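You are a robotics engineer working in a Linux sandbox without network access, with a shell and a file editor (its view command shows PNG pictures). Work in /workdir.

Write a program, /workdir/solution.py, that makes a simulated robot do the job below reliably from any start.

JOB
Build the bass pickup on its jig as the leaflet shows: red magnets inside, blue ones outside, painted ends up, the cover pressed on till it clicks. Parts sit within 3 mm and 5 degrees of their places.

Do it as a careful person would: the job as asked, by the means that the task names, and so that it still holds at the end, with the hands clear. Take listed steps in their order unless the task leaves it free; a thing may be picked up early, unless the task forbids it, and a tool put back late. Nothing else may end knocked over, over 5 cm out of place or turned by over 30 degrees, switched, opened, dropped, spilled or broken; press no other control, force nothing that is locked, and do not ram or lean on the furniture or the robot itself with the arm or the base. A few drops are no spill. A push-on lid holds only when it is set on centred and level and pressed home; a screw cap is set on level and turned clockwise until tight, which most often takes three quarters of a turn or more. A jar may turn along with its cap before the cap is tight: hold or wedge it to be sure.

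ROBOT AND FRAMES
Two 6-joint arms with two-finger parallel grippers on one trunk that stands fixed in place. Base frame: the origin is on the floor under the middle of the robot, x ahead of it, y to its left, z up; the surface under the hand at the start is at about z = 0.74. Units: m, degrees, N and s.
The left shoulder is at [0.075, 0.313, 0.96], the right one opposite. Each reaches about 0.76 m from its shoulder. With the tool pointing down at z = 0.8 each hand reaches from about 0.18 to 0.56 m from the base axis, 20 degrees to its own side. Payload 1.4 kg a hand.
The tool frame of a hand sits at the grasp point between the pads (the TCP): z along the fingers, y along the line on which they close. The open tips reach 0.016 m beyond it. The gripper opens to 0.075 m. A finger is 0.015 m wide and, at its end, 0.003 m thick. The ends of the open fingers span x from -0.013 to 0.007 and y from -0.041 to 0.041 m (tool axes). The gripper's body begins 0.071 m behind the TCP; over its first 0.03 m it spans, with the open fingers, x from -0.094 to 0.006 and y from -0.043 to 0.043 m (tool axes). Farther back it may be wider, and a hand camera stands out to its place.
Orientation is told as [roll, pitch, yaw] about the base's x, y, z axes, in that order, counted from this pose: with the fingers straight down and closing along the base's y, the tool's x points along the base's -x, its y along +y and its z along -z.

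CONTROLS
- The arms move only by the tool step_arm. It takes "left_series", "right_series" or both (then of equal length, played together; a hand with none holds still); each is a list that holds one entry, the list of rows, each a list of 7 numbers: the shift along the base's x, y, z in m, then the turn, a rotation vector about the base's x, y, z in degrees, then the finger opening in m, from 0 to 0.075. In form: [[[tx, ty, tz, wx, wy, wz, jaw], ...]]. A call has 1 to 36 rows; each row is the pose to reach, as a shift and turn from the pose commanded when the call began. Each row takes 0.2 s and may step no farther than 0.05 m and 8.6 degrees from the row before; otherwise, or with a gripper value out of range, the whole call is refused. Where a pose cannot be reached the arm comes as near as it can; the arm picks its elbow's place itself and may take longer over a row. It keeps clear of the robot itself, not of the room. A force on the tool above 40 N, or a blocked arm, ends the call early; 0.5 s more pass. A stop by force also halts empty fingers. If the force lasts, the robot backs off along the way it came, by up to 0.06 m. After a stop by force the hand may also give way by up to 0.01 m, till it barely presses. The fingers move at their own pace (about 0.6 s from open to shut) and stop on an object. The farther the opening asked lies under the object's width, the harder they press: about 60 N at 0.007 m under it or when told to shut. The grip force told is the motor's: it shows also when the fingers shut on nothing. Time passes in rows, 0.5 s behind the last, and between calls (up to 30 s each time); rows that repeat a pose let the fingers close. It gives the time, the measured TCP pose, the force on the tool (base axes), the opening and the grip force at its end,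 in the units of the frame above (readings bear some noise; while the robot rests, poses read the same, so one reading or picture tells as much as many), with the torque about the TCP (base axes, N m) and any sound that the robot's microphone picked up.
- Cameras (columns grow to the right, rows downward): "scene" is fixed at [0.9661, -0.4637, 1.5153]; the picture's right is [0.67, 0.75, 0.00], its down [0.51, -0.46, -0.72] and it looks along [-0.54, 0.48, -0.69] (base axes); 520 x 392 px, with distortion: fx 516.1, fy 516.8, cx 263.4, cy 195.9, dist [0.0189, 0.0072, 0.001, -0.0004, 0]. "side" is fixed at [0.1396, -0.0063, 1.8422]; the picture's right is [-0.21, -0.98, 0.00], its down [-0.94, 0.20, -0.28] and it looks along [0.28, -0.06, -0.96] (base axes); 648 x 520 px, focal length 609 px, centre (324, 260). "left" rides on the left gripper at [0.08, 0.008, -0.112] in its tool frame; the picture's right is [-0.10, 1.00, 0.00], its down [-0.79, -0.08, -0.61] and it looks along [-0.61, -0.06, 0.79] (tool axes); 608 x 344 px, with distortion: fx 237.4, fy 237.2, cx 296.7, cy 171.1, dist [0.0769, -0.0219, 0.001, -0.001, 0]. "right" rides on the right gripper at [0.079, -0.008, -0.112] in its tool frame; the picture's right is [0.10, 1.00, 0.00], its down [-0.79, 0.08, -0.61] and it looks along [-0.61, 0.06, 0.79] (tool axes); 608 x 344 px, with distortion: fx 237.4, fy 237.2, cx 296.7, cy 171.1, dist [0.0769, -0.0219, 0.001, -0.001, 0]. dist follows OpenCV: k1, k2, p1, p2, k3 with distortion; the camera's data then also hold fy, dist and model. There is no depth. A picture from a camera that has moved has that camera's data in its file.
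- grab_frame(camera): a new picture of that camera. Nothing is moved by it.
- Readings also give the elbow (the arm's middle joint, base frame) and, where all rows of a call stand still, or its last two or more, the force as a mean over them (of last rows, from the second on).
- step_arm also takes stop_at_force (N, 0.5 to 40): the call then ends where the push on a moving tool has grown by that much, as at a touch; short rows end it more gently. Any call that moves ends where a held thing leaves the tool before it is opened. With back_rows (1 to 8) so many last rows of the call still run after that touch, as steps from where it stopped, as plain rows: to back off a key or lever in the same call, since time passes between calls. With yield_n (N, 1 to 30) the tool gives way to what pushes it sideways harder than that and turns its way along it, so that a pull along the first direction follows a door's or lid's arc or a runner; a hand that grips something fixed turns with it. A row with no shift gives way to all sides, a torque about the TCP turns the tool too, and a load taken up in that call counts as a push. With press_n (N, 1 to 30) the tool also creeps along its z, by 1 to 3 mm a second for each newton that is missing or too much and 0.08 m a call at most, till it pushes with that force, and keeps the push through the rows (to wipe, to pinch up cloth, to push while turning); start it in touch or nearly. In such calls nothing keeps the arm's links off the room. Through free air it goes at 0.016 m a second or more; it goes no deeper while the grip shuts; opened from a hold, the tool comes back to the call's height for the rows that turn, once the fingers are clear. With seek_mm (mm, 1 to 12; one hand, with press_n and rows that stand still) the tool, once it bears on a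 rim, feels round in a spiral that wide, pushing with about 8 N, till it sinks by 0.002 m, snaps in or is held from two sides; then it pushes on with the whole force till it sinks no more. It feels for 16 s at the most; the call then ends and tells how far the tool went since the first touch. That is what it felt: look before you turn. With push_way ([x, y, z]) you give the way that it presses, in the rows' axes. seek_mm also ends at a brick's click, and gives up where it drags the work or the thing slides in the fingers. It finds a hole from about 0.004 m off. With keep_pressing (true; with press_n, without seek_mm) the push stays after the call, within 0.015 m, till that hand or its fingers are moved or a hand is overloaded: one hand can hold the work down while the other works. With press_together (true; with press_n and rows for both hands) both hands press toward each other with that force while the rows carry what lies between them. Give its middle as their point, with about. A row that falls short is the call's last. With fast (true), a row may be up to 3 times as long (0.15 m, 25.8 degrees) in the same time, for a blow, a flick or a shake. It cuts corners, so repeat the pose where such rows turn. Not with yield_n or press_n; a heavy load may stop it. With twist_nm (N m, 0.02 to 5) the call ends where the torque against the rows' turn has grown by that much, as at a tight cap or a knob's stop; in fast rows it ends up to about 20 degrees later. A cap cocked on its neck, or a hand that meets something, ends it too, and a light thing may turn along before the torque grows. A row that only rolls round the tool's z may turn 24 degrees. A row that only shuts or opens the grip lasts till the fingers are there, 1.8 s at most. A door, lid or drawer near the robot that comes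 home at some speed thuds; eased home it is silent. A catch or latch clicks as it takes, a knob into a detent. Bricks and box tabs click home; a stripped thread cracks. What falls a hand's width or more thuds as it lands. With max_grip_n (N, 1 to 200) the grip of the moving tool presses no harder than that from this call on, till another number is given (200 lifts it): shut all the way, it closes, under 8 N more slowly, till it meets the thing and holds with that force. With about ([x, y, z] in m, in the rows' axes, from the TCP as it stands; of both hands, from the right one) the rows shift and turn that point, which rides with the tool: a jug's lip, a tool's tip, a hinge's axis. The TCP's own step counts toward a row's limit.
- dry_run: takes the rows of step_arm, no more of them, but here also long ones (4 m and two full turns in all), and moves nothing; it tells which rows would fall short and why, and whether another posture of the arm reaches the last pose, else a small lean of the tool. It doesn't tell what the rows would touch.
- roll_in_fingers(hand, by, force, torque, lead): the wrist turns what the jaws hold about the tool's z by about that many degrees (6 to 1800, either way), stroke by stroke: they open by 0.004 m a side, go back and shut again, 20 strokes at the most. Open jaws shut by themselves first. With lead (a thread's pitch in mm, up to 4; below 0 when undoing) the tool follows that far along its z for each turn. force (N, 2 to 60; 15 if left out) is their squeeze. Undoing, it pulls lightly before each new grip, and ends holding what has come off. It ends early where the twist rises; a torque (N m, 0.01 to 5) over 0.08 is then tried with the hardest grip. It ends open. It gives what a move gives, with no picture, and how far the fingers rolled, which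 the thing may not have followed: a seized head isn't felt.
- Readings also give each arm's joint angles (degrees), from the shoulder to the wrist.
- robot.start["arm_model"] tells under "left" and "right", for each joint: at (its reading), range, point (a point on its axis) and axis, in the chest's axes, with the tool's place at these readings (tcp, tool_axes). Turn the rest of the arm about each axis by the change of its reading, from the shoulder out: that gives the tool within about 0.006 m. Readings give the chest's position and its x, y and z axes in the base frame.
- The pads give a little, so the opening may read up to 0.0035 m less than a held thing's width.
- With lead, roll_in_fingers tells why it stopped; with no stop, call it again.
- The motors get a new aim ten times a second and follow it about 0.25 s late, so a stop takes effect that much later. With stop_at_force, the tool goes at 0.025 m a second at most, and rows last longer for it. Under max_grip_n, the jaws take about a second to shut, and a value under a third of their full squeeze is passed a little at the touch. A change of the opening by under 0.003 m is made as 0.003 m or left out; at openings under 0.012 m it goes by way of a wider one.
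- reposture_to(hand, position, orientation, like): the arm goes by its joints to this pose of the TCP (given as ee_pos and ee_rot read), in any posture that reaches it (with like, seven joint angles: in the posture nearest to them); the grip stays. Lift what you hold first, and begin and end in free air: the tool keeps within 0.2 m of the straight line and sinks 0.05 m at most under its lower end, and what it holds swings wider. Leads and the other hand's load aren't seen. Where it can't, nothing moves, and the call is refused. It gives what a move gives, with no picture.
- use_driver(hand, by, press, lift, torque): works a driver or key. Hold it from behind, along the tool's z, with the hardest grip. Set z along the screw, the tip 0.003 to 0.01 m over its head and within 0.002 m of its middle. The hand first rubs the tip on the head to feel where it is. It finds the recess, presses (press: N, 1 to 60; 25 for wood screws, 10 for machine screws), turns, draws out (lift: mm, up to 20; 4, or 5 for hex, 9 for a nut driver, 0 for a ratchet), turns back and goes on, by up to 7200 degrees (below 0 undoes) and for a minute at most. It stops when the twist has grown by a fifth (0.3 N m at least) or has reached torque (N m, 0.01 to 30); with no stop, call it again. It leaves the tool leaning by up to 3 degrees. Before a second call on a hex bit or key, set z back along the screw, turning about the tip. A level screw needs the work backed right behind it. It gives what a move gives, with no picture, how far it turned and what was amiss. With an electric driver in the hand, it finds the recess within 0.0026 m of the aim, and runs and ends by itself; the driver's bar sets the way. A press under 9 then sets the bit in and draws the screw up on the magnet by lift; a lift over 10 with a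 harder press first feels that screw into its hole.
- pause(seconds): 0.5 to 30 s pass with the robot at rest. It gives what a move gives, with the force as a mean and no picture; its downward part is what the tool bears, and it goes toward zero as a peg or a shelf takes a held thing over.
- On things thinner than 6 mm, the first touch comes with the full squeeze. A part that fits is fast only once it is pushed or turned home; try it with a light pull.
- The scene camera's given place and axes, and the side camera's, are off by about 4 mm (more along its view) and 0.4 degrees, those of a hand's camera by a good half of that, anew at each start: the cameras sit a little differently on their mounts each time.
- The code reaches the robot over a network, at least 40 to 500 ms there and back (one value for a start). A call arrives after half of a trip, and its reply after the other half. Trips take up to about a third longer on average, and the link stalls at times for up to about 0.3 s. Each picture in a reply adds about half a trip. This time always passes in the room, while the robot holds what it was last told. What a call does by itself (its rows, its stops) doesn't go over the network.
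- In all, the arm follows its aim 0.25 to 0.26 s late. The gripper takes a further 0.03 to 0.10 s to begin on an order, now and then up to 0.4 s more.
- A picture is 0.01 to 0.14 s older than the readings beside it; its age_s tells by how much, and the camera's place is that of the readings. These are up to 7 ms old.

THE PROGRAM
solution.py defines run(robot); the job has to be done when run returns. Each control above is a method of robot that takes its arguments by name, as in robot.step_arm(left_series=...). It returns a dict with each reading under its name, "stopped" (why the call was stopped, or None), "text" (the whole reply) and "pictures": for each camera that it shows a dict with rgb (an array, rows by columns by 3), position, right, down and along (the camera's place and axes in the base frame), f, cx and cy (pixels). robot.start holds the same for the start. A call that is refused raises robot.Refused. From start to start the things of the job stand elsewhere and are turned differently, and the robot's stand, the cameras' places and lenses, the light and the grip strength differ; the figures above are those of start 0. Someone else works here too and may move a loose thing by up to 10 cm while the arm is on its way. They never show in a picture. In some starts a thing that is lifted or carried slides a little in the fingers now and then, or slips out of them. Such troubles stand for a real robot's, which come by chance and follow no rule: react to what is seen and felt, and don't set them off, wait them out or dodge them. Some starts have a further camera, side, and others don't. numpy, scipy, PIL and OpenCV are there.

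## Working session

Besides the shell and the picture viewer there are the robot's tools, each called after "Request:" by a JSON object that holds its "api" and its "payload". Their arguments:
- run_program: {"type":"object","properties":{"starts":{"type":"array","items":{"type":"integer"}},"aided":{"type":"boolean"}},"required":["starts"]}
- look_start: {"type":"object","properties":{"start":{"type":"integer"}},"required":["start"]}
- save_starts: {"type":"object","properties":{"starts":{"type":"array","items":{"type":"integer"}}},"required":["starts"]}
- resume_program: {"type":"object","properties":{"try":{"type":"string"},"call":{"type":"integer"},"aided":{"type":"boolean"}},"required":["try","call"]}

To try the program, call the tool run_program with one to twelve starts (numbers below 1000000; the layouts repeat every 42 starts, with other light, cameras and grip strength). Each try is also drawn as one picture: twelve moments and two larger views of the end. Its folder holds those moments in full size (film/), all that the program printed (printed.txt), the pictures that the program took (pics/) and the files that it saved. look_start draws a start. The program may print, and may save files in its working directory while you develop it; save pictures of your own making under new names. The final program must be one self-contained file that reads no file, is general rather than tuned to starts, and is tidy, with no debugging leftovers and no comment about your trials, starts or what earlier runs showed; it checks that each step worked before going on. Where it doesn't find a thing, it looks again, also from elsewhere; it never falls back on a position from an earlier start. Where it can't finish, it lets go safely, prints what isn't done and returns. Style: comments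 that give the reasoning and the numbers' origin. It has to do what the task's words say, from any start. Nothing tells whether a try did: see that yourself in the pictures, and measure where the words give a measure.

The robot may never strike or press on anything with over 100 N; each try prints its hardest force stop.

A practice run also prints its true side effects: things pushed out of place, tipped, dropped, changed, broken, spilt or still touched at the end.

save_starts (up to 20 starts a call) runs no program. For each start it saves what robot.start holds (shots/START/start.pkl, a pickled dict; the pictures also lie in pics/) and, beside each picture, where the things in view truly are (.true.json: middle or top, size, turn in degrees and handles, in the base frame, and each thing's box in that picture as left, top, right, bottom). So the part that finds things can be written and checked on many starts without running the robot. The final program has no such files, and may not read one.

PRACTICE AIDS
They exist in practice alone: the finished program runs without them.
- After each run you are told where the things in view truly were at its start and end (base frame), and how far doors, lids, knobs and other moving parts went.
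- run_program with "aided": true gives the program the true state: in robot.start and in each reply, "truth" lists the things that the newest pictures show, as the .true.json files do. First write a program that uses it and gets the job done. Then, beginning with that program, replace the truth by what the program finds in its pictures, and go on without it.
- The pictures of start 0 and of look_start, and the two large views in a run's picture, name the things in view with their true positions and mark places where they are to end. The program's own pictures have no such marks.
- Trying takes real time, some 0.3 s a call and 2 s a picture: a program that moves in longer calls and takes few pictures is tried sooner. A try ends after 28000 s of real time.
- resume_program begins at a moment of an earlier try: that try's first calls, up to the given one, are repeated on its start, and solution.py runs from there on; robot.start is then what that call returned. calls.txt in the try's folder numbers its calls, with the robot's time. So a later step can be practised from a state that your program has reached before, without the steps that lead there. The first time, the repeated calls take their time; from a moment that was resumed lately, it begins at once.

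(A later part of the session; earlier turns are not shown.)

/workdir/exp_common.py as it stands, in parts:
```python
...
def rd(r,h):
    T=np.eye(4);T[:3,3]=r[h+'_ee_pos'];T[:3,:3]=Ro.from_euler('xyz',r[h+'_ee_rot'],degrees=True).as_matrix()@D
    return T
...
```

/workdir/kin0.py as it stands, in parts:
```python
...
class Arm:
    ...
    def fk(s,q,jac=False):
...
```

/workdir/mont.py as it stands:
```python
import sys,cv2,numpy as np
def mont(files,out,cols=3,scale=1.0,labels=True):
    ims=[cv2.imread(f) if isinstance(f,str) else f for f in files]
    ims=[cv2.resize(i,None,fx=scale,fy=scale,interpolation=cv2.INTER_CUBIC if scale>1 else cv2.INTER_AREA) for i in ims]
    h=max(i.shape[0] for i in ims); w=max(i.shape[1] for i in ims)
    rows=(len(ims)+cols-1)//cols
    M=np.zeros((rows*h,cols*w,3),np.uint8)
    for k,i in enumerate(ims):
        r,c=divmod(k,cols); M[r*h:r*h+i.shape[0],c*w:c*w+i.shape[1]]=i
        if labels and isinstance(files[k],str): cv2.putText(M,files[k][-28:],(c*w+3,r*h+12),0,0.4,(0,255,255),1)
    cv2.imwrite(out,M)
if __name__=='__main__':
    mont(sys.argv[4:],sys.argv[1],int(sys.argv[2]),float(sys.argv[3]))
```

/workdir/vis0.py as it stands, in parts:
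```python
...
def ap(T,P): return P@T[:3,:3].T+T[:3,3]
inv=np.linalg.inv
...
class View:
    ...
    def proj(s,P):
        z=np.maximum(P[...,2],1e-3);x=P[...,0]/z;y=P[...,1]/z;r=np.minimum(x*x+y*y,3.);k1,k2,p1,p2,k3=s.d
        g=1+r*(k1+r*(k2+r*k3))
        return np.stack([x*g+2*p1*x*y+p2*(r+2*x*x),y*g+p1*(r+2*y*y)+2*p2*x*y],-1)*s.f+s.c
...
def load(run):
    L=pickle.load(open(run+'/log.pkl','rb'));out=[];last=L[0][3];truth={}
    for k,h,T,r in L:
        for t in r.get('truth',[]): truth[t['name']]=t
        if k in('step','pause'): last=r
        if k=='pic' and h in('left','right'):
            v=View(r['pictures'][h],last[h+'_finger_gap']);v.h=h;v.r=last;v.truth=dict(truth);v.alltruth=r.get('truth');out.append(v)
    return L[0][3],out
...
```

Request:
{"api": "run_program", "payload": {"starts": [0,1,2,3,4,5,6,7,8,9,10,11], "aided": true}}

```text
start 0: the program ran to its end; ended at 16 s after 9 calls; force stops 0; side effects: none; picture: runs/013_start0/film.png
truly, at the start (base frame, m): brass baseplate middle [0.513, 0.285, 0.764], turned 5.0 degrees; copper coil middle [0.511, -0.306, 0.759], turned -106.0 degrees; short magnet middle [0.524, -0.116, 0.752], turned -8.0 degrees; tall magnet middle [0.49, -0.149, 0.758], turned -90.0 degrees; tall magnet middle [0.473, -0.11, 0.753], turned 113.0 degrees; short magnet middle [0.43, -0.296, 0.752], turned -108.0 degrees; top plate middle [0.519, 0.213, 0.759], turned 5.0 degrees; pickup cover middle [0.484, 0.14, 0.76], turned -23.0 degrees; yellow patch plug middle [0.51, -0.385, 0.747], turned -85.0 degrees; red patch lead middle [0.53, 0.509, 0.743]; red patch plug middle [0.51, 0.385, 0.747], turned -178.0 degrees; yellow patch lead middle [0.53, -0.509, 0.743]; yellow patch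 plug middle [0.55, -0.385, 0.747], turned 2.0 degrees; red patch plug middle [0.55, 0.385, 0.747], turned -178.0 degrees; blue patch plug middle [0.59, -0.385, 0.747], turned 2.0 degrees; green patch lead middle [0.61, 0.509, 0.743]
truly, at the end (base frame, m): brass baseplate middle [0.513, 0.285, 0.764], turned 5.0 degrees; copper coil middle [0.511, -0.306, 0.759], turned -106.0 degrees; short magnet middle [0.524, -0.116, 0.752], turned -8.0 degrees; tall magnet middle [0.49, -0.149, 0.758], turned -90.0 degrees; tall magnet middle [0.473, -0.11, 0.753], turned 113.0 degrees; short magnet middle [0.43, -0.296, 0.752], turned -108.0 degrees; top plate middle [0.519, 0.213, 0.759], turned 5.0 degrees; pickup cover middle [0.484, 0.14, 0.76], turned -23.0 degrees; red patch plug middle [0.51, 0.385, 0.747], turned -178.0 degrees; yellow patch plug middle [0.51, -0.385, 0.747], turned -85.0 degrees; red patch plug middle [0.55, 0.385, 0.747], turned -178.0 degrees; plate board middle [0.512, 0.215, 0.748], turned -85.0 degrees; yellow patch plug middle [0.55, -0.385, 0.747], turned 2.0 degrees; magnet board middle [0.52, -0.215, 0.746], turned -90.0 degrees; green patch plug middle [0.59, 0.385, 0.747], turned -178.0 degrees; blue patch plug middle [0.59, -0.385, 0.747], turned 2.0 degrees

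start 1: the program ran to its end; ended at 13 s after 9 calls; force stops 0; side effects: none; picture: runs/013_start1/film.png
truly, at the start (base frame, m): brass baseplate middle [0.381, 0.245, 0.756], turned 137.0 degrees; copper coil middle [0.52, -0.31, 0.759], turned 25.0 degrees; short magnet middle [0.357, -0.311, 0.752], turned 54.0 degrees; tall magnet middle [0.44, -0.199, 0.758], turned -90.0 degrees; tall magnet middle [0.39, -0.258, 0.753], turned -96.0 degrees; short magnet middle [0.476, -0.172, 0.752], turned 94.0 degrees; top plate middle [0.477, 0.162, 0.759], turned 0.0 degrees; pickup cover middle [0.462, 0.102, 0.76], turned -176.0 degrees; pickup jig middle [0.47, -0.05, 0.753], turned -90.0 degrees; plate board middle [0.47, 0.165, 0.748], turned -90.0 degrees; yellow patch plug middle [0.46, -0.436, 0.747], turned 2.0 degrees; yellow patch lead middle [0.48, -0.559, 0.743]; yellow patch plug middle [0.5, -0.436, 0.747], turned 2.0 degrees; pickup leaflet middle [0.634, -0.05, 0.883], turned -90.0 degrees; blue patch plug middle [0.54, -0.436, 0.747], turned 2.0 degrees; red patch plug middle [0.46, 0.335, 0.747], turned -178.0 degrees
truly, at the end (base frame, m): brass baseplate middle [0.381, 0.245, 0.756], turned 137.0 degrees; copper coil middle [0.52, -0.31, 0.759], turned 25.0 degrees; short magnet middle [0.357, -0.311, 0.752], turned 54.0 degrees; tall magnet middle [0.44, -0.199, 0.758], turned -90.0 degrees; tall magnet middle [0.39, -0.258, 0.753], turned -96.0 degrees; short magnet middle [0.476, -0.172, 0.752], turned 94.0 degrees; top plate middle [0.477, 0.162, 0.759], turned 0.0 degrees; pickup cover middle [0.462, 0.102, 0.76], turned -176.0 degrees; red patch plug middle [0.46, 0.335, 0.747], turned -178.0 degrees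; magnet board middle [0.47, -0.265, 0.746], turned -90.0 degrees; red patch plug middle [0.5, 0.335, 0.747], turned -178.0 degrees; yellow patch plug middle [0.46, -0.436, 0.747], turned 2.0 degrees; green patch plug middle [0.54, 0.335, 0.747], turned -178.0 degrees; yellow patch plug middle [0.5, -0.436, 0.747], turned 2.0 degrees; red patch lead middle [0.481, 0.459, 0.743]; green patch plug middle [0.58, 0.335, 0.747], turned -178.0 degrees

start 2: the program ran to its end; ended at 14 s after 9 calls; force stops 0; side effects: none; picture: runs/013_start2/film.png
truly, at the start (base frame, m): brass baseplate middle [0.482, 0.254, 0.756], turned -171.0 degrees; copper coil middle [0.632, -0.342, 0.759], turned 119.0 degrees; short magnet middle [0.479, -0.353, 0.752], turned -163.0 degrees; tall magnet middle [0.478, -0.298, 0.753], turned 131.0 degrees; tall magnet middle [0.487, -0.234, 0.753], turned 35.0 degrees; short magnet middle [0.54, -0.331, 0.756], turned -90.0 degrees; top plate middle [0.569, 0.154, 0.759], turned -3.0 degrees; pickup cover middle [0.565, 0.084, 0.76], turned -3.0 degrees; red patch plug middle [0.56, 0.335, 0.747], turned -178.0 degrees; red patch lead middle [0.581, 0.459, 0.743]; yellow patch plug middle [0.56, -0.436, 0.747], turned 2.0 degrees; red patch plug middle [0.6, 0.335, 0.747], turned -178.0 degrees; yellow patch lead middle [0.58, -0.559, 0.743]; yellow patch plug middle [0.6, -0.436, 0.747], turned 2.0 degrees; green patch plug middle [0.64, 0.335, 0.747], turned -178.0 degrees; green patch lead middle [0.66, 0.459, 0.743]
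truly, at the end (base frame, m): brass baseplate middle [0.482, 0.254, 0.756], turned -171.0 degrees; copper coil middle [0.632, -0.342, 0.759], turned 119.0 degrees; short magnet middle [0.479, -0.353, 0.752], turned -163.0 degrees; tall magnet middle [0.478, -0.298, 0.753], turned 131.0 degrees; tall magnet middle [0.487, -0.234, 0.753], turned 35.0 degrees; short magnet middle [0.54, -0.331, 0.756], turned -90.0 degrees; top plate middle [0.569, 0.154, 0.759], turned -3.0 degrees; pickup cover middle [0.565, 0.084, 0.76], turned -3.0 degrees; red patch plug middle [0.56, 0.335, 0.747], turned -178.0 degrees; magnet board middle [0.57, -0.265, 0.746], turned -90.0 degrees; yellow patch plug middle [0.56, -0.436, 0.747], turned 2.0 degrees; red patch plug middle [0.6, 0.335, 0.747], turned -178.0 degrees; red patch lead middle [0.581, 0.459, 0.743]; yellow patch plug middle [0.6, -0.436, 0.747], turned 2.0 degrees; green patch plug middle [0.64, 0.335, 0.747], turned -178.0 degrees; plate board middle [0.563, 0.158, 0.748], turned -93.0 degrees

start 3: the program ran to its end; ended at 14 s after 9 calls; force stops 0; side effects: none; picture: runs/013_start3/film.png
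truly, at the start (base frame, m): brass baseplate middle [0.573, 0.288, 0.764], turned 25.0 degrees; copper coil middle [0.547, -0.307, 0.757], turned -23.0 degrees; short magnet middle [0.54, -0.193, 0.756], turned -90.0 degrees; tall magnet middle [0.476, -0.125, 0.753], turned 99.0 degrees; tall magnet middle [0.515, -0.122, 0.753], turned 28.0 degrees; short magnet middle [0.475, -0.22, 0.752], turned -173.0 degrees; top plate middle [0.566, 0.198, 0.759], turned 3.0 degrees; pickup cover middle [0.521, 0.141, 0.76], turned -4.0 degrees; yellow patch plug middle [0.56, -0.386, 0.747], turned 2.0 degrees; red patch plug middle [0.56, 0.385, 0.747], turned -178.0 degrees; yellow patch lead middle [0.58, -0.509, 0.743]; red patch lead middle [0.581, 0.509, 0.743]; yellow patch plug middle [0.6, -0.386, 0.747], turned 2.0 degrees; red patch plug middle [0.6, 0.385, 0.747], turned -178.0 degrees
truly, at the end (base frame, m): brass baseplate middle [0.573, 0.288, 0.764], turned 25.0 degrees; copper coil middle [0.547, -0.307, 0.757], turned -23.0 degrees; short magnet middle [0.54, -0.193, 0.756], turned -90.0 degrees; tall magnet middle [0.476, -0.125, 0.753], turned 99.0 degrees; tall magnet middle [0.515, -0.122, 0.753], turned 28.0 degrees; short magnet middle [0.475, -0.22, 0.752], turned -173.0 degrees; top plate middle [0.566, 0.198, 0.759], turned 3.0 degrees; pickup cover middle [0.521, 0.141, 0.76], turned -4.0 degrees; yellow patch plug middle [0.56, -0.386, 0.747], turned 2.0 degrees; red patch plug middle [0.56, 0.385, 0.747], turned -178.0 degrees; magnet board middle [0.57, -0.215, 0.746], turned -90.0 degrees; yellow patch plug middle [0.6, -0.386, 0.747], turned 2.0 degrees; plate board middle [0.56, 0.201, 0.748], turned -87.0 degrees; red patch plug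 middle [0.6, 0.385, 0.747], turned -178.0 degrees; blue patch plug middle [0.64, -0.386, 0.747], turned 2.0 degrees; green patch plug middle [0.64, 0.385, 0.747], turned -178.0 degrees

start 4: the program ran to its end; ended at 11 s after 9 calls; force stops 0; side effects: none; picture: runs/013_start4/film.png
truly, at the start (base frame, m): brass baseplate middle [0.376, 0.12, 0.753], turned 91.0 degrees; copper coil middle [0.489, -0.367, 0.759], turned 98.0 degrees; short magnet middle [0.535, -0.408, 0.752], turned 94.0 degrees; tall magnet middle [0.376, -0.219, 0.753], turned -152.0 degrees; tall magnet middle [0.517, -0.214, 0.753], turned 84.0 degrees; short magnet middle [0.391, -0.389, 0.752], turned -81.0 degrees; top plate middle [0.477, 0.112, 0.759], turned 0.0 degrees; pickup cover middle [0.477, 0.042, 0.76], turned 0.0 degrees; magnet board middle [0.47, -0.315, 0.746], turned -90.0 degrees; pickup jig middle [0.47, -0.1, 0.753], turned -90.0 degrees; plate board middle [0.47, 0.115, 0.748], turned -90.0 degrees; pickup leaflet middle [0.634, -0.1, 0.883], turned -90.0 degrees; yellow patch plug middle [0.46, -0.485, 0.747], turned 2.0 degrees; yellow patch plug middle [0.5, -0.485, 0.747], turned 2.0 degrees; red patch plug middle [0.46, 0.285, 0.747], turned -178.0 degrees; blue patch plug middle [0.54, -0.485, 0.747], turned 2.0 degrees
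truly, at the end (base frame, m): brass baseplate middle [0.376, 0.12, 0.753], turned 91.0 degrees; copper coil middle [0.489, -0.367, 0.759], turned 98.0 degrees; short magnet middle [0.535, -0.408, 0.752], turned 94.0 degrees; tall magnet middle [0.376, -0.219, 0.753], turned -152.0 degrees; tall magnet middle [0.517, -0.214, 0.753], turned 84.0 degrees; short magnet middle [0.391, -0.389, 0.752], turned -81.0 degrees; top plate middle [0.477, 0.112, 0.759], turned 0.0 degrees; pickup cover middle [0.477, 0.042, 0.76], turned 0.0 degrees; magnet board middle [0.47, -0.315, 0.746], turned -90.0 degrees; red patch plug middle [0.46, 0.285, 0.747], turned -178.0 degrees; red patch plug middle [0.5, 0.285, 0.747], turned -178.0 degrees; red patch lead middle [0.48, 0.409, 0.743]; green patch plug middle [0.54, 0.285, 0.747], turned -178.0 degrees; yellow patch plug middle [0.46, -0.485, 0.747], turned 2.0 degrees; green patch lead middle [0.56, 0.409, 0.743]; green patch plug middle [0.58, 0.285, 0.747], turned -178.0 degrees

start 5: the program ran to its end; ended at 12 s after 9 calls; force stops 0; side effects: none; picture: runs/013_start5/film.png
truly, at the start (base frame, m): brass baseplate middle [0.521, 0.178, 0.761], turned 167.0 degrees; copper coil middle [0.379, -0.273, 0.755], turned 38.0 degrees; short magnet middle [0.379, -0.36, 0.746], turned 85.0 degrees; tall magnet middle [0.377, -0.395, 0.753], turned 52.0 degrees; tall magnet middle [0.523, -0.216, 0.753], turned -125.0 degrees; short magnet middle [0.476, -0.41, 0.752], turned 149.0 degrees; top plate middle [0.466, 0.096, 0.759], turned -3.0 degrees; pickup cover middle [0.462, 0.026, 0.76], turned -3.0 degrees; red patch lead middle [0.481, 0.409, 0.743]; pickup jig middle [0.47, -0.1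, 0.753], turned -90.0 degrees; red patch plug middle [0.46, 0.285, 0.747], turned -178.0 degrees; magnet board middle [0.47, -0.315, 0.746], turned -90.0 degrees; red patch plug middle [0.5, 0.285, 0.747], turned -178.0 degrees; green patch lead middle [0.56, 0.409, 0.743]; green patch plug middle [0.54, 0.285, 0.747], turned -178.0 degrees; pickup leaflet middle [0.634, -0.1, 0.883], turned -90.0 degrees
truly, at the end (base frame, m): brass baseplate middle [0.521, 0.178, 0.761], turned 167.0 degrees; copper coil middle [0.379, -0.273, 0.755], turned 38.0 degrees; short magnet middle [0.379, -0.36, 0.746], turned 85.0 degrees; tall magnet middle [0.377, -0.395, 0.753], turned 52.0 degrees; tall magnet middle [0.523, -0.216, 0.753], turned -125.0 degrees; short magnet middle [0.476, -0.41, 0.752], turned 149.0 degrees; top plate middle [0.466, 0.096, 0.759], turned -3.0 degrees; pickup cover middle [0.462, 0.026, 0.76], turned -3.0 degrees; magnet board middle [0.47, -0.315, 0.746], turned -90.0 degrees; red patch plug middle [0.46, 0.285, 0.747], turned -178.0 degrees; red patch plug middle [0.5, 0.285, 0.747], turned -178.0 degrees; red patch lead middle [0.481, 0.409, 0.743]; green patch plug middle [0.54, 0.285, 0.747], turned -178.0 degrees; yellow patch plug middle [0.46, -0.486, 0.747], turned 2.0 degrees; green patch plug middle [0.58, 0.285, 0.747], turned -178.0 degrees; green patch lead middle [0.56, 0.409, 0.743]

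start 6: the program ran to its end; ended at 13 s after 9 calls; force stops 0; side effects: none; picture: runs/013_start6/film.png
truly, at the start (base frame, m): brass baseplate middle [0.449, 0.204, 0.764], turned 71.0 degrees; copper coil middle [0.526, -0.375, 0.759], turned -120.0 degrees; short magnet middle [0.378, -0.307, 0.752], turned 57.0 degrees; tall magnet middle [0.44, -0.249, 0.758], turned -90.0 degrees; tall magnet middle [0.457, -0.407, 0.753], turned 164.0 degrees; short magnet middle [0.396, -0.251, 0.752], turned -165.0 degrees; top plate middle [0.477, 0.112, 0.759], turned 0.0 degrees; pickup cover middle [0.396, 0.056, 0.76], turned -8.0 degrees; red patch lead middle [0.481, 0.409, 0.743]; magnet board middle [0.47, -0.315, 0.746], turned -90.0 degrees; red patch plug middle [0.46, 0.285, 0.747], turned -178.0 degrees; pickup jig middle [0.47, -0.1, 0.753], turned -90.0 degrees; red patch plug middle [0.5, 0.285, 0.747], turned -178.0 degrees; green patch lead middle [0.56, 0.409, 0.743]; green patch plug middle [0.54, 0.285, 0.747], turned -178.0 degrees; pickup leaflet middle [0.637, -0.083, 0.883], turned -89.0 degrees
truly, at the end (base frame, m): brass baseplate middle [0.449, 0.204, 0.764], turned 71.0 degrees; copper coil middle [0.526, -0.375, 0.759], turned -120.0 degrees; short magnet middle [0.378, -0.307, 0.752], turned 57.0 degrees; tall magnet middle [0.44, -0.249, 0.758], turned -90.0 degrees; tall magnet middle [0.457, -0.407, 0.753], turned 164.0 degrees; short magnet middle [0.396, -0.251, 0.752], turned -165.0 degrees; top plate middle [0.477, 0.112, 0.759], turned 0.0 degrees; pickup cover middle [0.396, 0.056, 0.76], turned -8.0 degrees; magnet board middle [0.47, -0.315, 0.746], turned -90.0 degrees; red patch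 plug middle [0.46, 0.285, 0.747], turned -178.0 degrees; red patch plug middle [0.5, 0.285, 0.747], turned -178.0 degrees; red patch lead middle [0.481, 0.409, 0.743]; green patch plug middle [0.54, 0.285, 0.747], turned -178.0 degrees; green patch plug middle [0.58, 0.285, 0.747], turned -178.0 degrees; green patch lead middle [0.56, 0.409, 0.743]; yellow patch plug middle [0.46, -0.486, 0.747], turned 2.0 degrees

start 7: the program ran to its end; ended at 12 s after 9 calls; force stops 0; side effects: none; picture: runs/013_start7/film.png
truly, at the start (base frame, m): brass baseplate middle [0.527, 0.341, 0.76], turned 6.0 degrees; copper coil middle [0.433, -0.11, 0.759], turned 16.0 degrees; short magnet middle [0.381, -0.169, 0.752], turned 75.0 degrees; tall magnet middle [0.385, -0.244, 0.753], turned 44.0 degrees; tall magnet middle [0.38, -0.062, 0.753], turned -8.0 degrees; short magnet middle [0.436, -0.259, 0.752], turned 150.0 degrees; top plate middle [0.454, 0.262, 0.759], turned -11.0 degrees; pickup cover middle [0.44, 0.193, 0.76], turned -11.0 degrees; plate board middle [0.448, 0.266, 0.748], turned -101.0 degrees; magnet board middle [0.47, -0.165, 0.746], turned -90.0 degrees; pickup jig middle [0.47, 0.05, 0.753], turned -90.0 degrees; red patch plug middle [0.46, 0.435, 0.747], turned -178.0 degrees; red patch plug middle [0.5, 0.435, 0.747], turned -178.0 degrees; pickup leaflet middle [0.629, 0.004, 0.883], turned -90.0 degrees; green patch plug middle [0.54, 0.435, 0.747], turned -178.0 degrees; yellow patch plug middle [0.46, -0.336, 0.747], turned 2.0 degrees
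truly, at the end (base frame, m): brass baseplate middle [0.527, 0.341, 0.76], turned 6.0 degrees; copper coil middle [0.433, -0.11, 0.759], turned 16.0 degrees; short magnet middle [0.381, -0.169, 0.752], turned 75.0 degrees; tall magnet middle [0.385, -0.244, 0.753], turned 44.0 degrees; tall magnet middle [0.38, -0.062, 0.753], turned -8.0 degrees; short magnet middle [0.436, -0.259, 0.752], turned 150.0 degrees; top plate middle [0.454, 0.262, 0.759], turned -11.0 degrees; pickup cover middle [0.44, 0.193, 0.76], turned -11.0 degrees; yellow patch plug middle [0.46, -0.336, 0.747], turned 2.0 degrees; plate board middle [0.448, 0.266, 0.748], turned -101.0 degrees; yellow patch plug middle [0.5, -0.336, 0.747], turned 2.0 degrees; red patch plug middle [0.46, 0.435, 0.747], turned -178.0 degrees; blue patch plug middle [0.54, -0.336, 0.747], turned 2.0 degrees; red patch plug middle [0.5, 0.435, 0.747], turned -178.0 degrees; yellow patch lead middle [0.48, -0.459, 0.743]; blue patch plug middle [0.58, -0.336, 0.747], turned 2.0 degrees

start 8: the program ran to its end; ended at 13 s after 9 calls; force stops 0; side effects: none; picture: runs/013_start8/film.png
truly, at the start (base frame, m): brass baseplate middle [0.377, 0.354, 0.755], turned 168.0 degrees; copper coil middle [0.454, -0.224, 0.759], turned 151.0 degrees; short magnet middle [0.444, -0.147, 0.756], turned -89.0 degrees; tall magnet middle [0.474, -0.07, 0.753], turned 26.0 degrees; tall magnet middle [0.512, -0.066, 0.753], turned -160.0 degrees; short magnet middle [0.377, -0.07, 0.752], turned 142.0 degrees; top plate middle [0.477, 0.262, 0.759], turned 0.0 degrees; pickup cover middle [0.477, 0.192, 0.76], turned 0.0 degrees; plate board middle [0.47, 0.265, 0.748], turned -90.0 degrees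; pickup jig middle [0.47, 0.05, 0.753], turned -90.0 degrees; red patch plug middle [0.46, 0.435, 0.747], turned -178.0 degrees; yellow patch plug middle [0.46, -0.336, 0.747], turned 2.0 degrees; yellow patch lead middle [0.48, -0.459, 0.743]; red patch plug middle [0.5, 0.435, 0.747], turned -178.0 degrees; yellow patch plug middle [0.5, -0.336, 0.747], turned 2.0 degrees; pickup leaflet middle [0.634, 0.05, 0.883], turned -90.0 degrees
truly, at the end (base frame, m): brass baseplate middle [0.377, 0.354, 0.755], turned 168.0 degrees; copper coil middle [0.454, -0.224, 0.759], turned 151.0 degrees; short magnet middle [0.444, -0.147, 0.756], turned -89.0 degrees; tall magnet middle [0.474, -0.07, 0.753], turned 26.0 degrees; tall magnet middle [0.512, -0.066, 0.753], turned -160.0 degrees; short magnet middle [0.377, -0.07, 0.752], turned 142.0 degrees; top plate middle [0.477, 0.262, 0.759], turned 0.0 degrees; pickup cover middle [0.477, 0.192, 0.76], turned 0.0 degrees; yellow patch plug middle [0.46, -0.336, 0.747], turned 2.0 degrees; yellow patch plug middle [0.5, -0.336, 0.747], turned 2.0 degrees; plate board middle [0.47, 0.265, 0.748], turned -90.0 degrees; blue patch plug middle [0.54, -0.336, 0.747], turned 2.0 degrees; red patch plug middle [0.46, 0.435, 0.747], turned -178.0 degrees; red patch plug middle [0.5, 0.435, 0.747], turned -178.0 degrees; yellow patch lead middle [0.48, -0.459, 0.743]; blue patch plug middle [0.58, -0.336, 0.747], turned 2.0 degrees

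start 9: the program ran to its end; ended at 13 s after 9 calls; force stops 0; side effects: none; picture: runs/013_start9/film.png
truly, at the start (base frame, m): brass baseplate middle [0.483, 0.24, 0.763], turned -180.0 degrees; copper coil middle [0.56, -0.351, 0.759], turned -92.0 degrees; short magnet middle [0.511, -0.166, 0.752], turned 36.0 degrees; tall magnet middle [0.447, -0.195, 0.753], turned 107.0 degrees; tall magnet middle [0.431, -0.249, 0.753], turned 107.0 degrees; short magnet middle [0.583, -0.162, 0.752], turned 81.0 degrees; top plate middle [0.527, 0.162, 0.759], turned 0.0 degrees; pickup cover middle [0.432, 0.095, 0.756], turned -89.0 degrees; plate board middle [0.52, 0.165, 0.748], turned -90.0 degrees; yellow patch plug middle [0.51, -0.436, 0.747], turned 2.0 degrees; pickup jig middle [0.52, -0.05, 0.753], turned -90.0 degrees; red patch plug middle [0.51, 0.335, 0.747], turned -178.0 degrees; yellow patch lead middle [0.53, -0.559, 0.743]; yellow patch plug middle [0.55, -0.436, 0.747], turned 2.0 degrees; red patch plug middle [0.55, 0.335, 0.747], turned -178.0 degrees; magnet board middle [0.52, -0.265, 0.746], turned -102.0 degrees
truly, at the end (base frame, m): brass baseplate middle [0.483, 0.24, 0.763], turned -180.0 degrees; copper coil middle [0.56, -0.351, 0.759], turned -92.0 degrees; short magnet middle [0.511, -0.166, 0.752], turned 36.0 degrees; tall magnet middle [0.447, -0.195, 0.753], turned 107.0 degrees; tall magnet middle [0.431, -0.249, 0.753], turned 107.0 degrees; short magnet middle [0.583, -0.162, 0.752], turned 81.0 degrees; top plate middle [0.527, 0.162, 0.759], turned 0.0 degrees; pickup cover middle [0.432, 0.095, 0.756], turned -89.0 degrees; red patch plug middle [0.51, 0.335, 0.747], turned -178.0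 degrees; magnet board middle [0.52, -0.265, 0.746], turned -102.0 degrees; red patch plug middle [0.55, 0.335, 0.747], turned -178.0 degrees; yellow patch plug middle [0.51, -0.436, 0.747], turned 2.0 degrees; green patch plug middle [0.59, 0.335, 0.747], turned -178.0 degrees; yellow patch plug middle [0.55, -0.436, 0.747], turned 2.0 degrees; red patch lead middle [0.531, 0.459, 0.743]; plate board middle [0.52, 0.165, 0.748], turned -90.0 degrees

start 10: the program ran to its end; ended at 12 s after 9 calls; force stops 0; side effects: none; picture: runs/013_start10/film.png
truly, at the start (base frame, m): brass baseplate middle [0.401, 0.335, 0.757], turned -74.0 degrees; copper coil middle [0.375, -0.235, 0.747], turned -97.0 degrees; short magnet middle [0.44, -0.143, 0.756], turned -90.0 degrees; tall magnet middle [0.45, -0.07, 0.753], turned -88.0 degrees; tall magnet middle [0.416, -0.06, 0.753], turned 109.0 degrees; short magnet middle [0.388, -0.141, 0.752], turned -29.0 degrees; top plate middle [0.475, 0.259, 0.759], turned 1.0 degrees; pickup cover middle [0.422, 0.203, 0.76], turned -170.0 degrees; plate board middle [0.469, 0.262, 0.748], turned -89.0 degrees; yellow patch plug middle [0.46, -0.336, 0.747], turned 2.0 degrees; pickup jig middle [0.47, 0.05, 0.753], turned -90.0 degrees; yellow patch lead middle [0.48, -0.459, 0.743]; yellow patch plug middle [0.5, -0.336, 0.747], turned 2.0 degrees; blue patch plug middle [0.54, -0.336, 0.747], turned 2.0 degrees; pickup leaflet middle [0.638, 0.059, 0.883], turned -90.0 degrees; blue patch lead middle [0.56, -0.459, 0.743]
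truly, at the end (base frame, m): brass baseplate middle [0.401, 0.335, 0.757], turned -74.0 degrees; copper coil middle [0.375, -0.235, 0.747], turned -97.0 degrees; short magnet middle [0.44, -0.143, 0.756], turned -90.0 degrees; tall magnet middle [0.45, -0.07, 0.753], turned -88.0 degrees; tall magnet middle [0.416, -0.06, 0.753], turned 109.0 degrees; short magnet middle [0.388, -0.141, 0.752], turned -29.0 degrees; top plate middle [0.475, 0.259, 0.759], turned 1.0 degrees; pickup cover middle [0.422, 0.203, 0.76], turned -170.0 degrees; yellow patch plug middle [0.46, -0.336, 0.747], turned 2.0 degrees; yellow patch plug middle [0.5, -0.336, 0.747], turned 2.0 degrees; plate board middle [0.469, 0.262, 0.748], turned -89.0 degrees; red patch plug middle [0.46, 0.435, 0.747], turned -178.0 degrees; blue patch plug middle [0.54, -0.336, 0.747], turned 2.0 degrees; red patch plug middle [0.5, 0.435, 0.747], turned -178.0 degrees; yellow patch lead middle [0.48, -0.459, 0.743]; blue patch plug middle [0.58, -0.336, 0.747], turned 2.0 degrees

start 11: the program ran to its end; ended at 12 s after 9 calls; force stops 0; side effects: none; picture: runs/013_start11/film.png
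truly, at the start (base frame, m): brass baseplate middle [0.584, 0.295, 0.762], turned 106.0 degrees; copper coil middle [0.608, -0.249, 0.759], turned 15.0 degrees; short magnet middle [0.496, -0.261, 0.752], turned -21.0 degrees; tall magnet middle [0.541, -0.115, 0.753], turned -28.0 degrees; tall magnet middle [0.491, -0.18, 0.753], turned -118.0 degrees; short magnet middle [0.514, -0.107, 0.746], turned 155.0 degrees; top plate middle [0.577, 0.211, 0.759], turned 0.0 degrees; pickup cover middle [0.461, 0.25, 0.75], turned -95.0 degrees; yellow patch plug middle [0.56, -0.386, 0.747], turned 2.0 degrees; yellow patch lead middle [0.58, -0.509, 0.743]; yellow patch plug middle [0.6, -0.386, 0.747], turned 2.0 degrees; red patch plug middle [0.56, 0.385, 0.747], turned -178.0 degrees; red patch lead middle [0.581, 0.509, 0.743]; red patch plug middle [0.6, 0.385, 0.747], turned -178.0 degrees; blue patch plug middle [0.64, -0.386, 0.747], turned 2.0 degrees; magnet board middle [0.57, -0.215, 0.746], turned -90.0 degrees
truly, at the end (base frame, m): brass baseplate middle [0.584, 0.295, 0.762], turned 106.0 degrees; copper coil middle [0.608, -0.249, 0.759], turned 15.0 degrees; short magnet middle [0.496, -0.261, 0.752], turned -21.0 degrees; tall magnet middle [0.541, -0.115, 0.753], turned -28.0 degrees; tall magnet middle [0.491, -0.18, 0.753], turned -118.0 degrees; short magnet middle [0.514, -0.107, 0.746], turned 155.0 degrees; top plate middle [0.577, 0.211, 0.759], turned 0.0 degrees; pickup cover middle [0.461, 0.25, 0.75], turned -95.0 degrees; yellow patch plug middle [0.56, -0.386, 0.747], turned 2.0 degrees; red patch plug middle [0.56, 0.385, 0.747], turned -178.0 degrees; magnet board middle [0.57, -0.215, 0.746], turned -90.0 degrees; plate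 board middle [0.57, 0.215, 0.748], turned -90.0 degrees; yellow patch plug middle [0.6, -0.386, 0.747], turned 2.0 degrees; red patch plug middle [0.6, 0.385, 0.747], turned -178.0 degrees; blue patch plug middle [0.64, -0.386, 0.747], turned 2.0 degrees; green patch plug middle [0.64, 0.385, 0.747], turned -178.0 degrees
```

```bash
cd /workdir && python3 - <<'E'
import glob
from mont import mont
F=[]
for s in (0,2,5,7,11):
    f=sorted(glob.glob(f'runs/013_start{s}/pics/*.png'))[-4:]
    F+=[f[3],f[2],f[0],f[1]]
mont(F,'v/a.png',4,.8)
E
```

```text
(no output)
```

View /workdir/v/a.png

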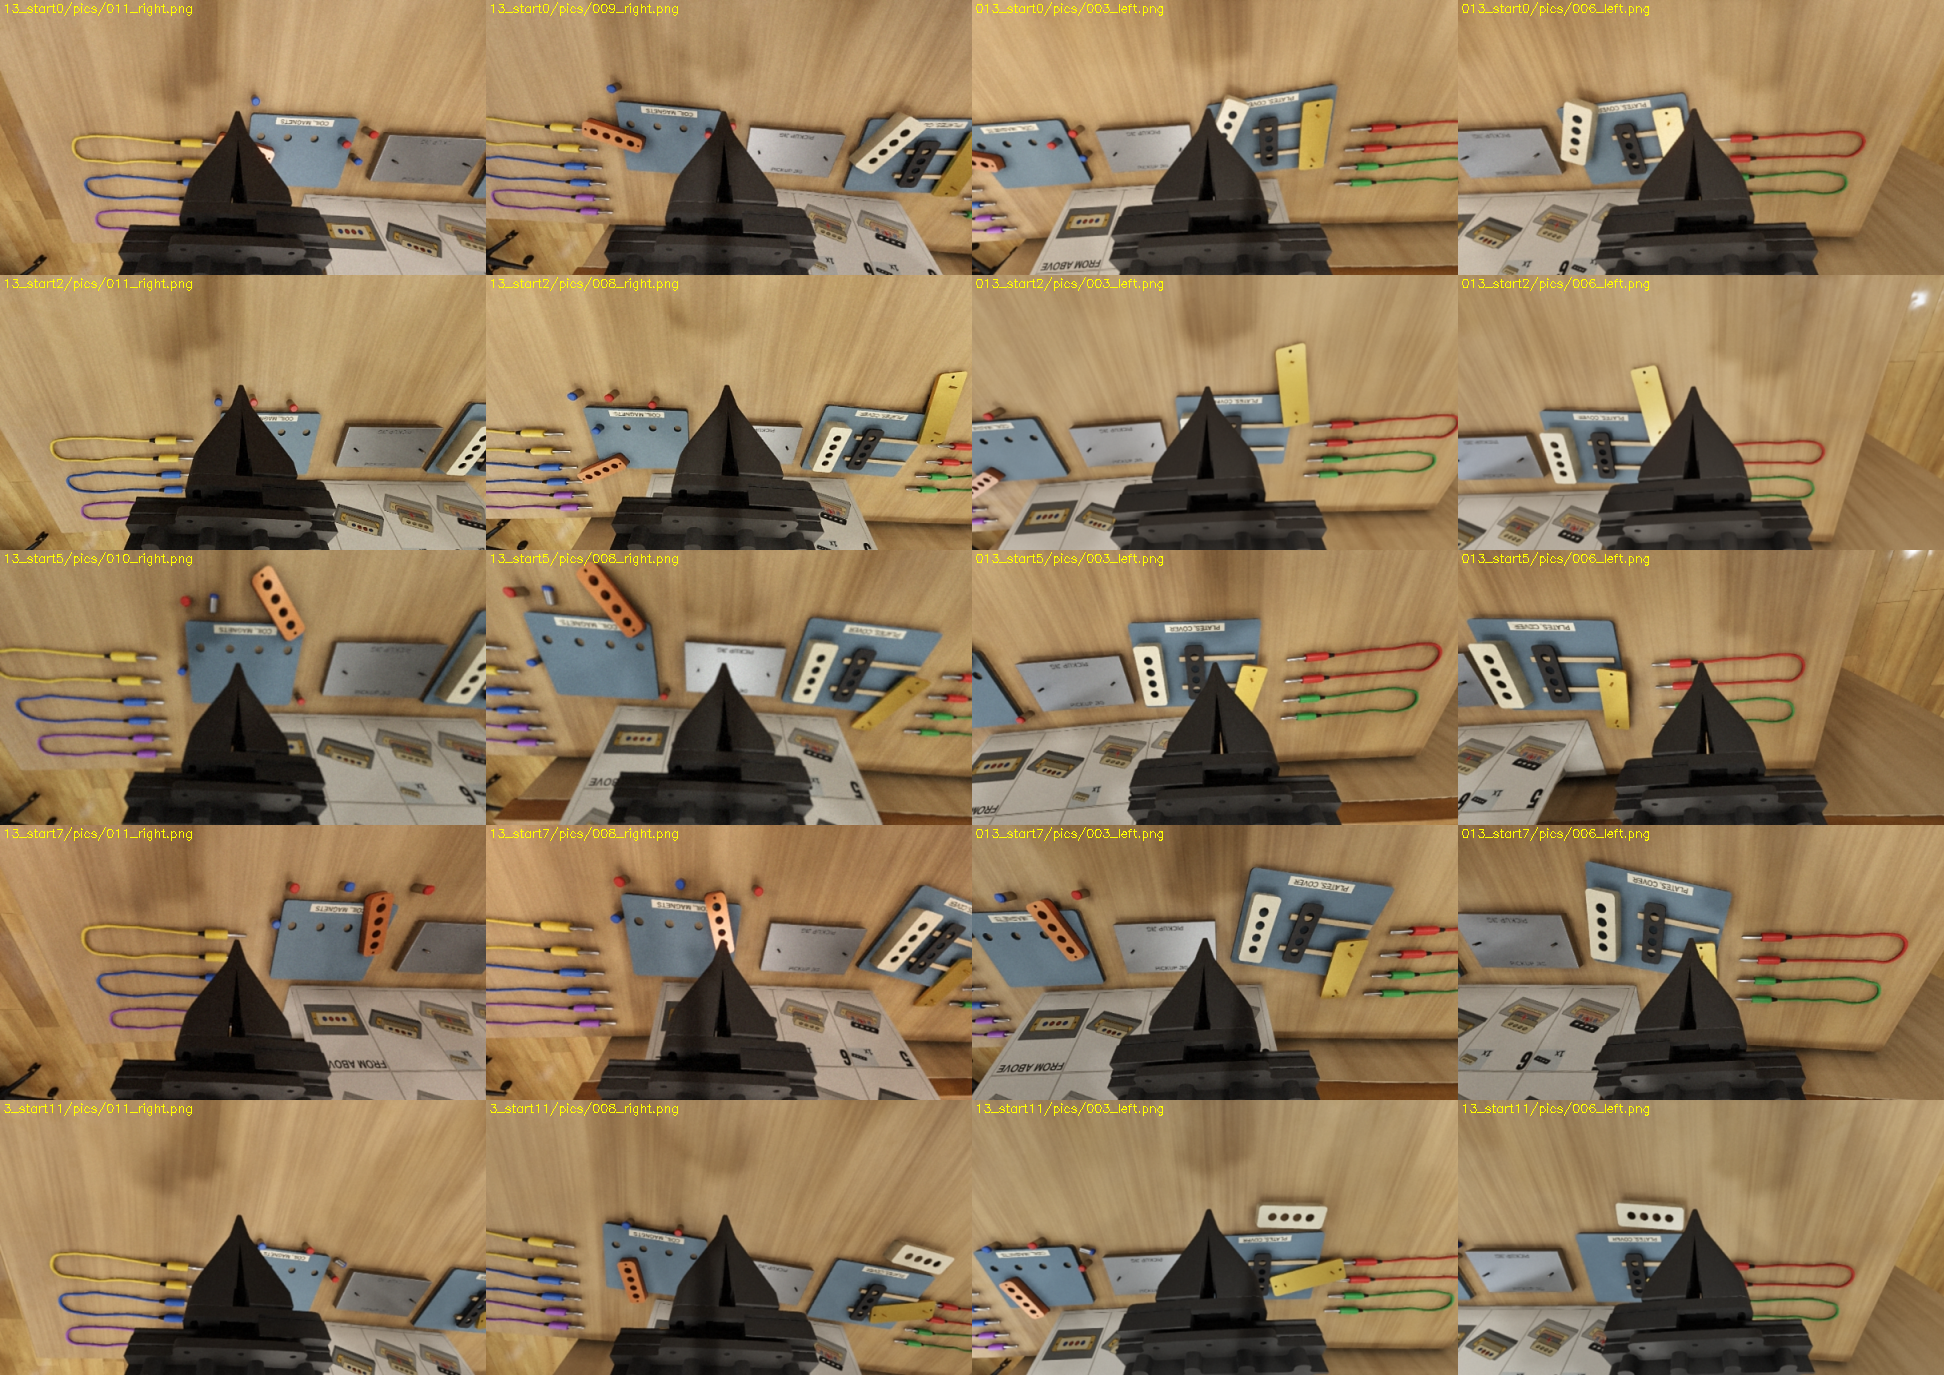

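```bash
cd /workdir && cat > t2.py <<'E'
import glob,cv2,numpy as np,pickle
from vis0 import *
from mont import mont
out=[]
for h in('left','right'):
    A=np.median(np.array([cv2.imread(f) for f in glob.glob(f'shots/*/pics/000_{h}.png')]),0).astype(np.uint8)
    B=np.median(np.array([cv2.imread(f) for f in glob.glob(f'runs/013_*/pics/0*_{h}.png') if '000_' not in f]),0).astype(np.uint8)
    st=pickle.load(open('shots/0/start.pkl','rb'));v=View(st['pictures'][h]);XC=inv(rd(st,h))@v.T
    print(h,np.round(XC,4))
    sec=[(16,-9,4,3),(5,-15,4.5,4.5),(-10,-26,5,8),(-23,-40,6,13),(-38,-60,7,20),(-50,-95,8,25)]
    for im,gap in((A,75),(B,0)):
        im=cv2.resize((np.clip((im/255.)**.6*255,0,255)).astype(np.uint8),None,fx=4,fy=4,interpolation=cv2.INTER_CUBIC)
        for s in(1,-1):
            for z,x0,x1,t in sec:
                P=np.array([[x0,gap/2,z],[x1,gap/2,z],[x1,gap/2+t,z],[x0,gap/2+t,z]])*[1e-3,s*1e-3,1e-3]
                uv=(v.proj(ap(inv(XC),P))+.5)*4-.5
                cv2.polylines(im,[uv.round().astype(np.int32)],True,(0,255,0))
        out.append(im[480:1376:,400:2080])
mont(out,'v/a.png',2,.58)
E
python3 t2.py
```

```text
left [[-0.098  -0.7865 -0.6097  0.0797]
 [ 0.9952 -0.0768 -0.0608  0.0076]
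 [ 0.001  -0.6128  0.7903 -0.1116]
 [ 0.      0.      0.      1.    ]]
right [[ 0.0966 -0.787  -0.6093  0.0796]
 [ 0.9953  0.0774  0.0578 -0.0069]
 [ 0.0016 -0.612   0.7908 -0.1113]
 [ 0.      0.      0.      1.    ]]
```

View /workdir/v/a.png

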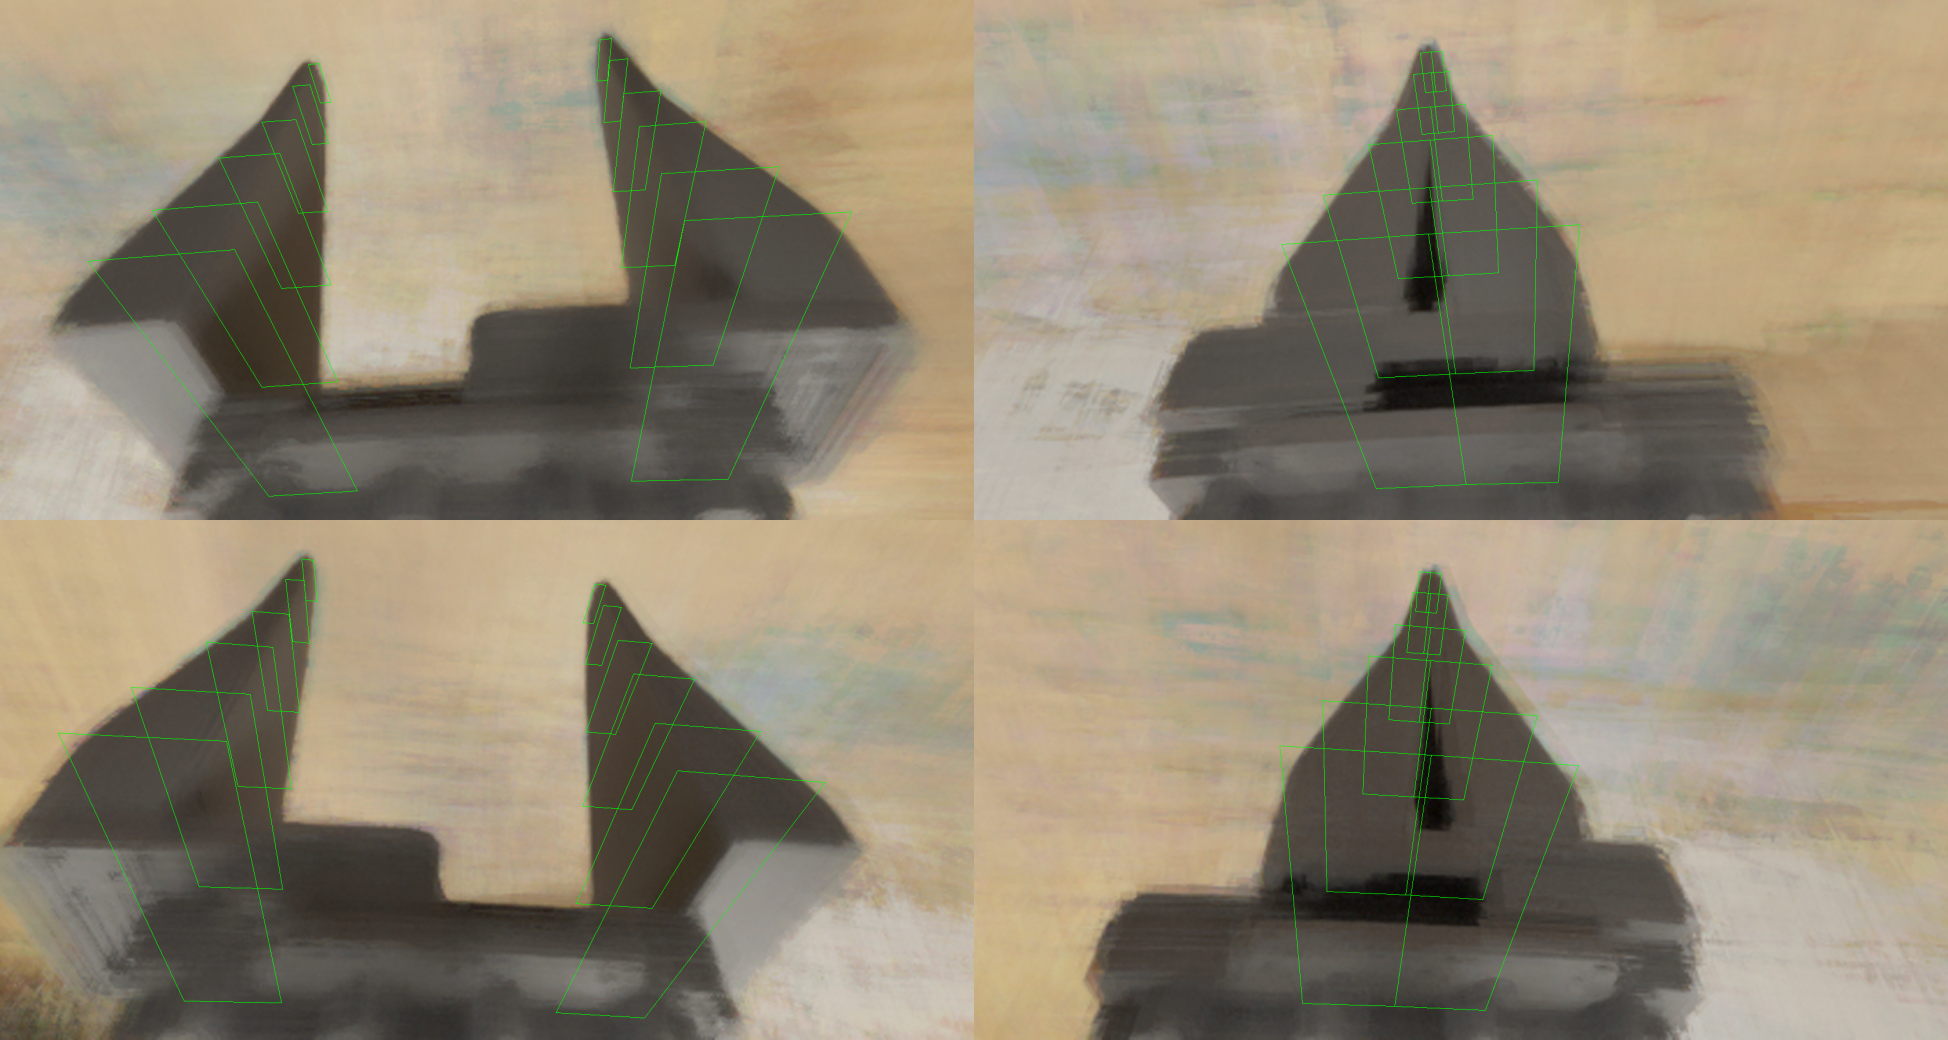

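```bash
cd /workdir && python3 - <<'E'
import pickle,numpy as np,glob
from vis0 import *
np.set_printoptions(precision=4,suppress=True,linewidth=170)
for h in('left','right'):
    X=[]
    for s in range(42):
        st=pickle.load(open(f'shots/{s}/start.pkl','rb'));X.append(inv(rd(st,h))@View(st['pictures'][h]).T)
    X=np.array(X);print(X.mean(0)[:3],X.std(0)[:3],sep='\n')
print(st['arm_model']['left']);print(st['pictures']['left'].keys())
from kin0 import Arm
a=Arm(st['arm_model']['left'],np.array(st['chest position']))
for e in range(0,40,5):
    T,J,P,A=a.fk(np.radians([0,60,e,30,90,0]),True);print(e,np.linalg.norm(P[3]-P[1]),end='; ')
E
python3 - <<'E'
import glob,cv2,numpy as np
from mont import mont
def crop(f,u,v,w=32,s=5):
    im=cv2.imread(f);im=cv2.copyMakeBorder(im,w,w,w,w,cv2.BORDER_CONSTANT);return cv2.resize(im[v:v+2*w,u:u+2*w],None,fx=s,fy=s,interpolation=cv2.INTER_LANCZOS4)
p='/workdir/runs/008_start15/pics/'
f5=sorted(glob.glob('/workdir/runs/013_start5/pics/*.png'))
mont([crop(p+'012_left.png',55,105),crop(p+'103_right.png',412,42),crop(p+'103_right.png',522,20),crop(p+'103_right.png',433,200),crop(p+'120_right.png',475,200),crop(p+'120_right.png',293,163),crop(p+'019_left.png',318,182),crop(f5[-1],255,65),crop(f5[-2],60,55),crop('/workdir/runs/013_start11/pics/008_right.png',225,155)],'/workdir/v/a.png',5)
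E
```

```text
[[-0.0977 -0.787  -0.6091  0.0795]
 [ 0.9952 -0.0773 -0.0598  0.0078]
 [-0.     -0.612   0.7908 -0.1118]]
[[0.001  0.0006 0.0007 0.0002]
 [0.0001 0.0009 0.0011 0.0002]
 [0.001  0.0007 0.0006 0.0002]]
[[ 0.0972 -0.7872 -0.609   0.0796]
 [ 0.9953  0.0767  0.0596 -0.0078]
 [-0.0002 -0.612   0.7909 -0.1114]]
[[0.001  0.0006 0.0008 0.0004]
 [0.0001 0.0009 0.001  0.0004]
 [0.0009 0.0008 0.0006 0.0002]]
{'at': [11.79, 7.5, 0.01, 101.61, 70.72, 89.94, 11.57], 'range': [[-148.0, 173.0], [-88.0, 118.0], [0.0, 0.0], [2.0, 175.0], [-88.0, 88.0], [2.0, 178.0], [-118.0, 118.0]], 'point': [[0.06, 0.3, -0.0409], [0.0796, 0.2959, 0.0], [0.0796, 0.2959, 0.0], [0.1133, 0.2888, 0.2617], [0.3591, 0.2375, 0.2383], [0.398, 0.2294, 0.1644], [0.3595, 0.2374, 0.129]], 'axis': [[0.0, 0.0, -1.0], [0.2044, 0.9789, 0.0], [0.0, 0.0, 0.0], [0.2044, 0.9789, 0.0], [0.2044, 0.9789, 0.0], [0.9789, -0.2044, 0.0031], [-0.0028, 0.0016, 1.0]], 'slides': [False, False, False, False, False, False, False], 'tcp': [0.3158, 0.2374, -0.0022], 'tool_axes': [[-1.0, 0.0039, -0.0028], [0.0039, 1.0, -0.0016], [0.0028, -0.0016, -1.0]]}
dict_keys(['position', 'right', 'down', 'along', 'f', 'cx', 'cy', 'fy', 'dist', 'model', 'age_s', 'rgb'])
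0 0.5124135824934689; 5 0.5146261274692592; 10 0.5158595682504479; 15 0.5161115532160274; 20 0.5153816019474938; 25 0.5136711061275394; 30 0.5109833269368709; 35 0.5073233889560572; 
```

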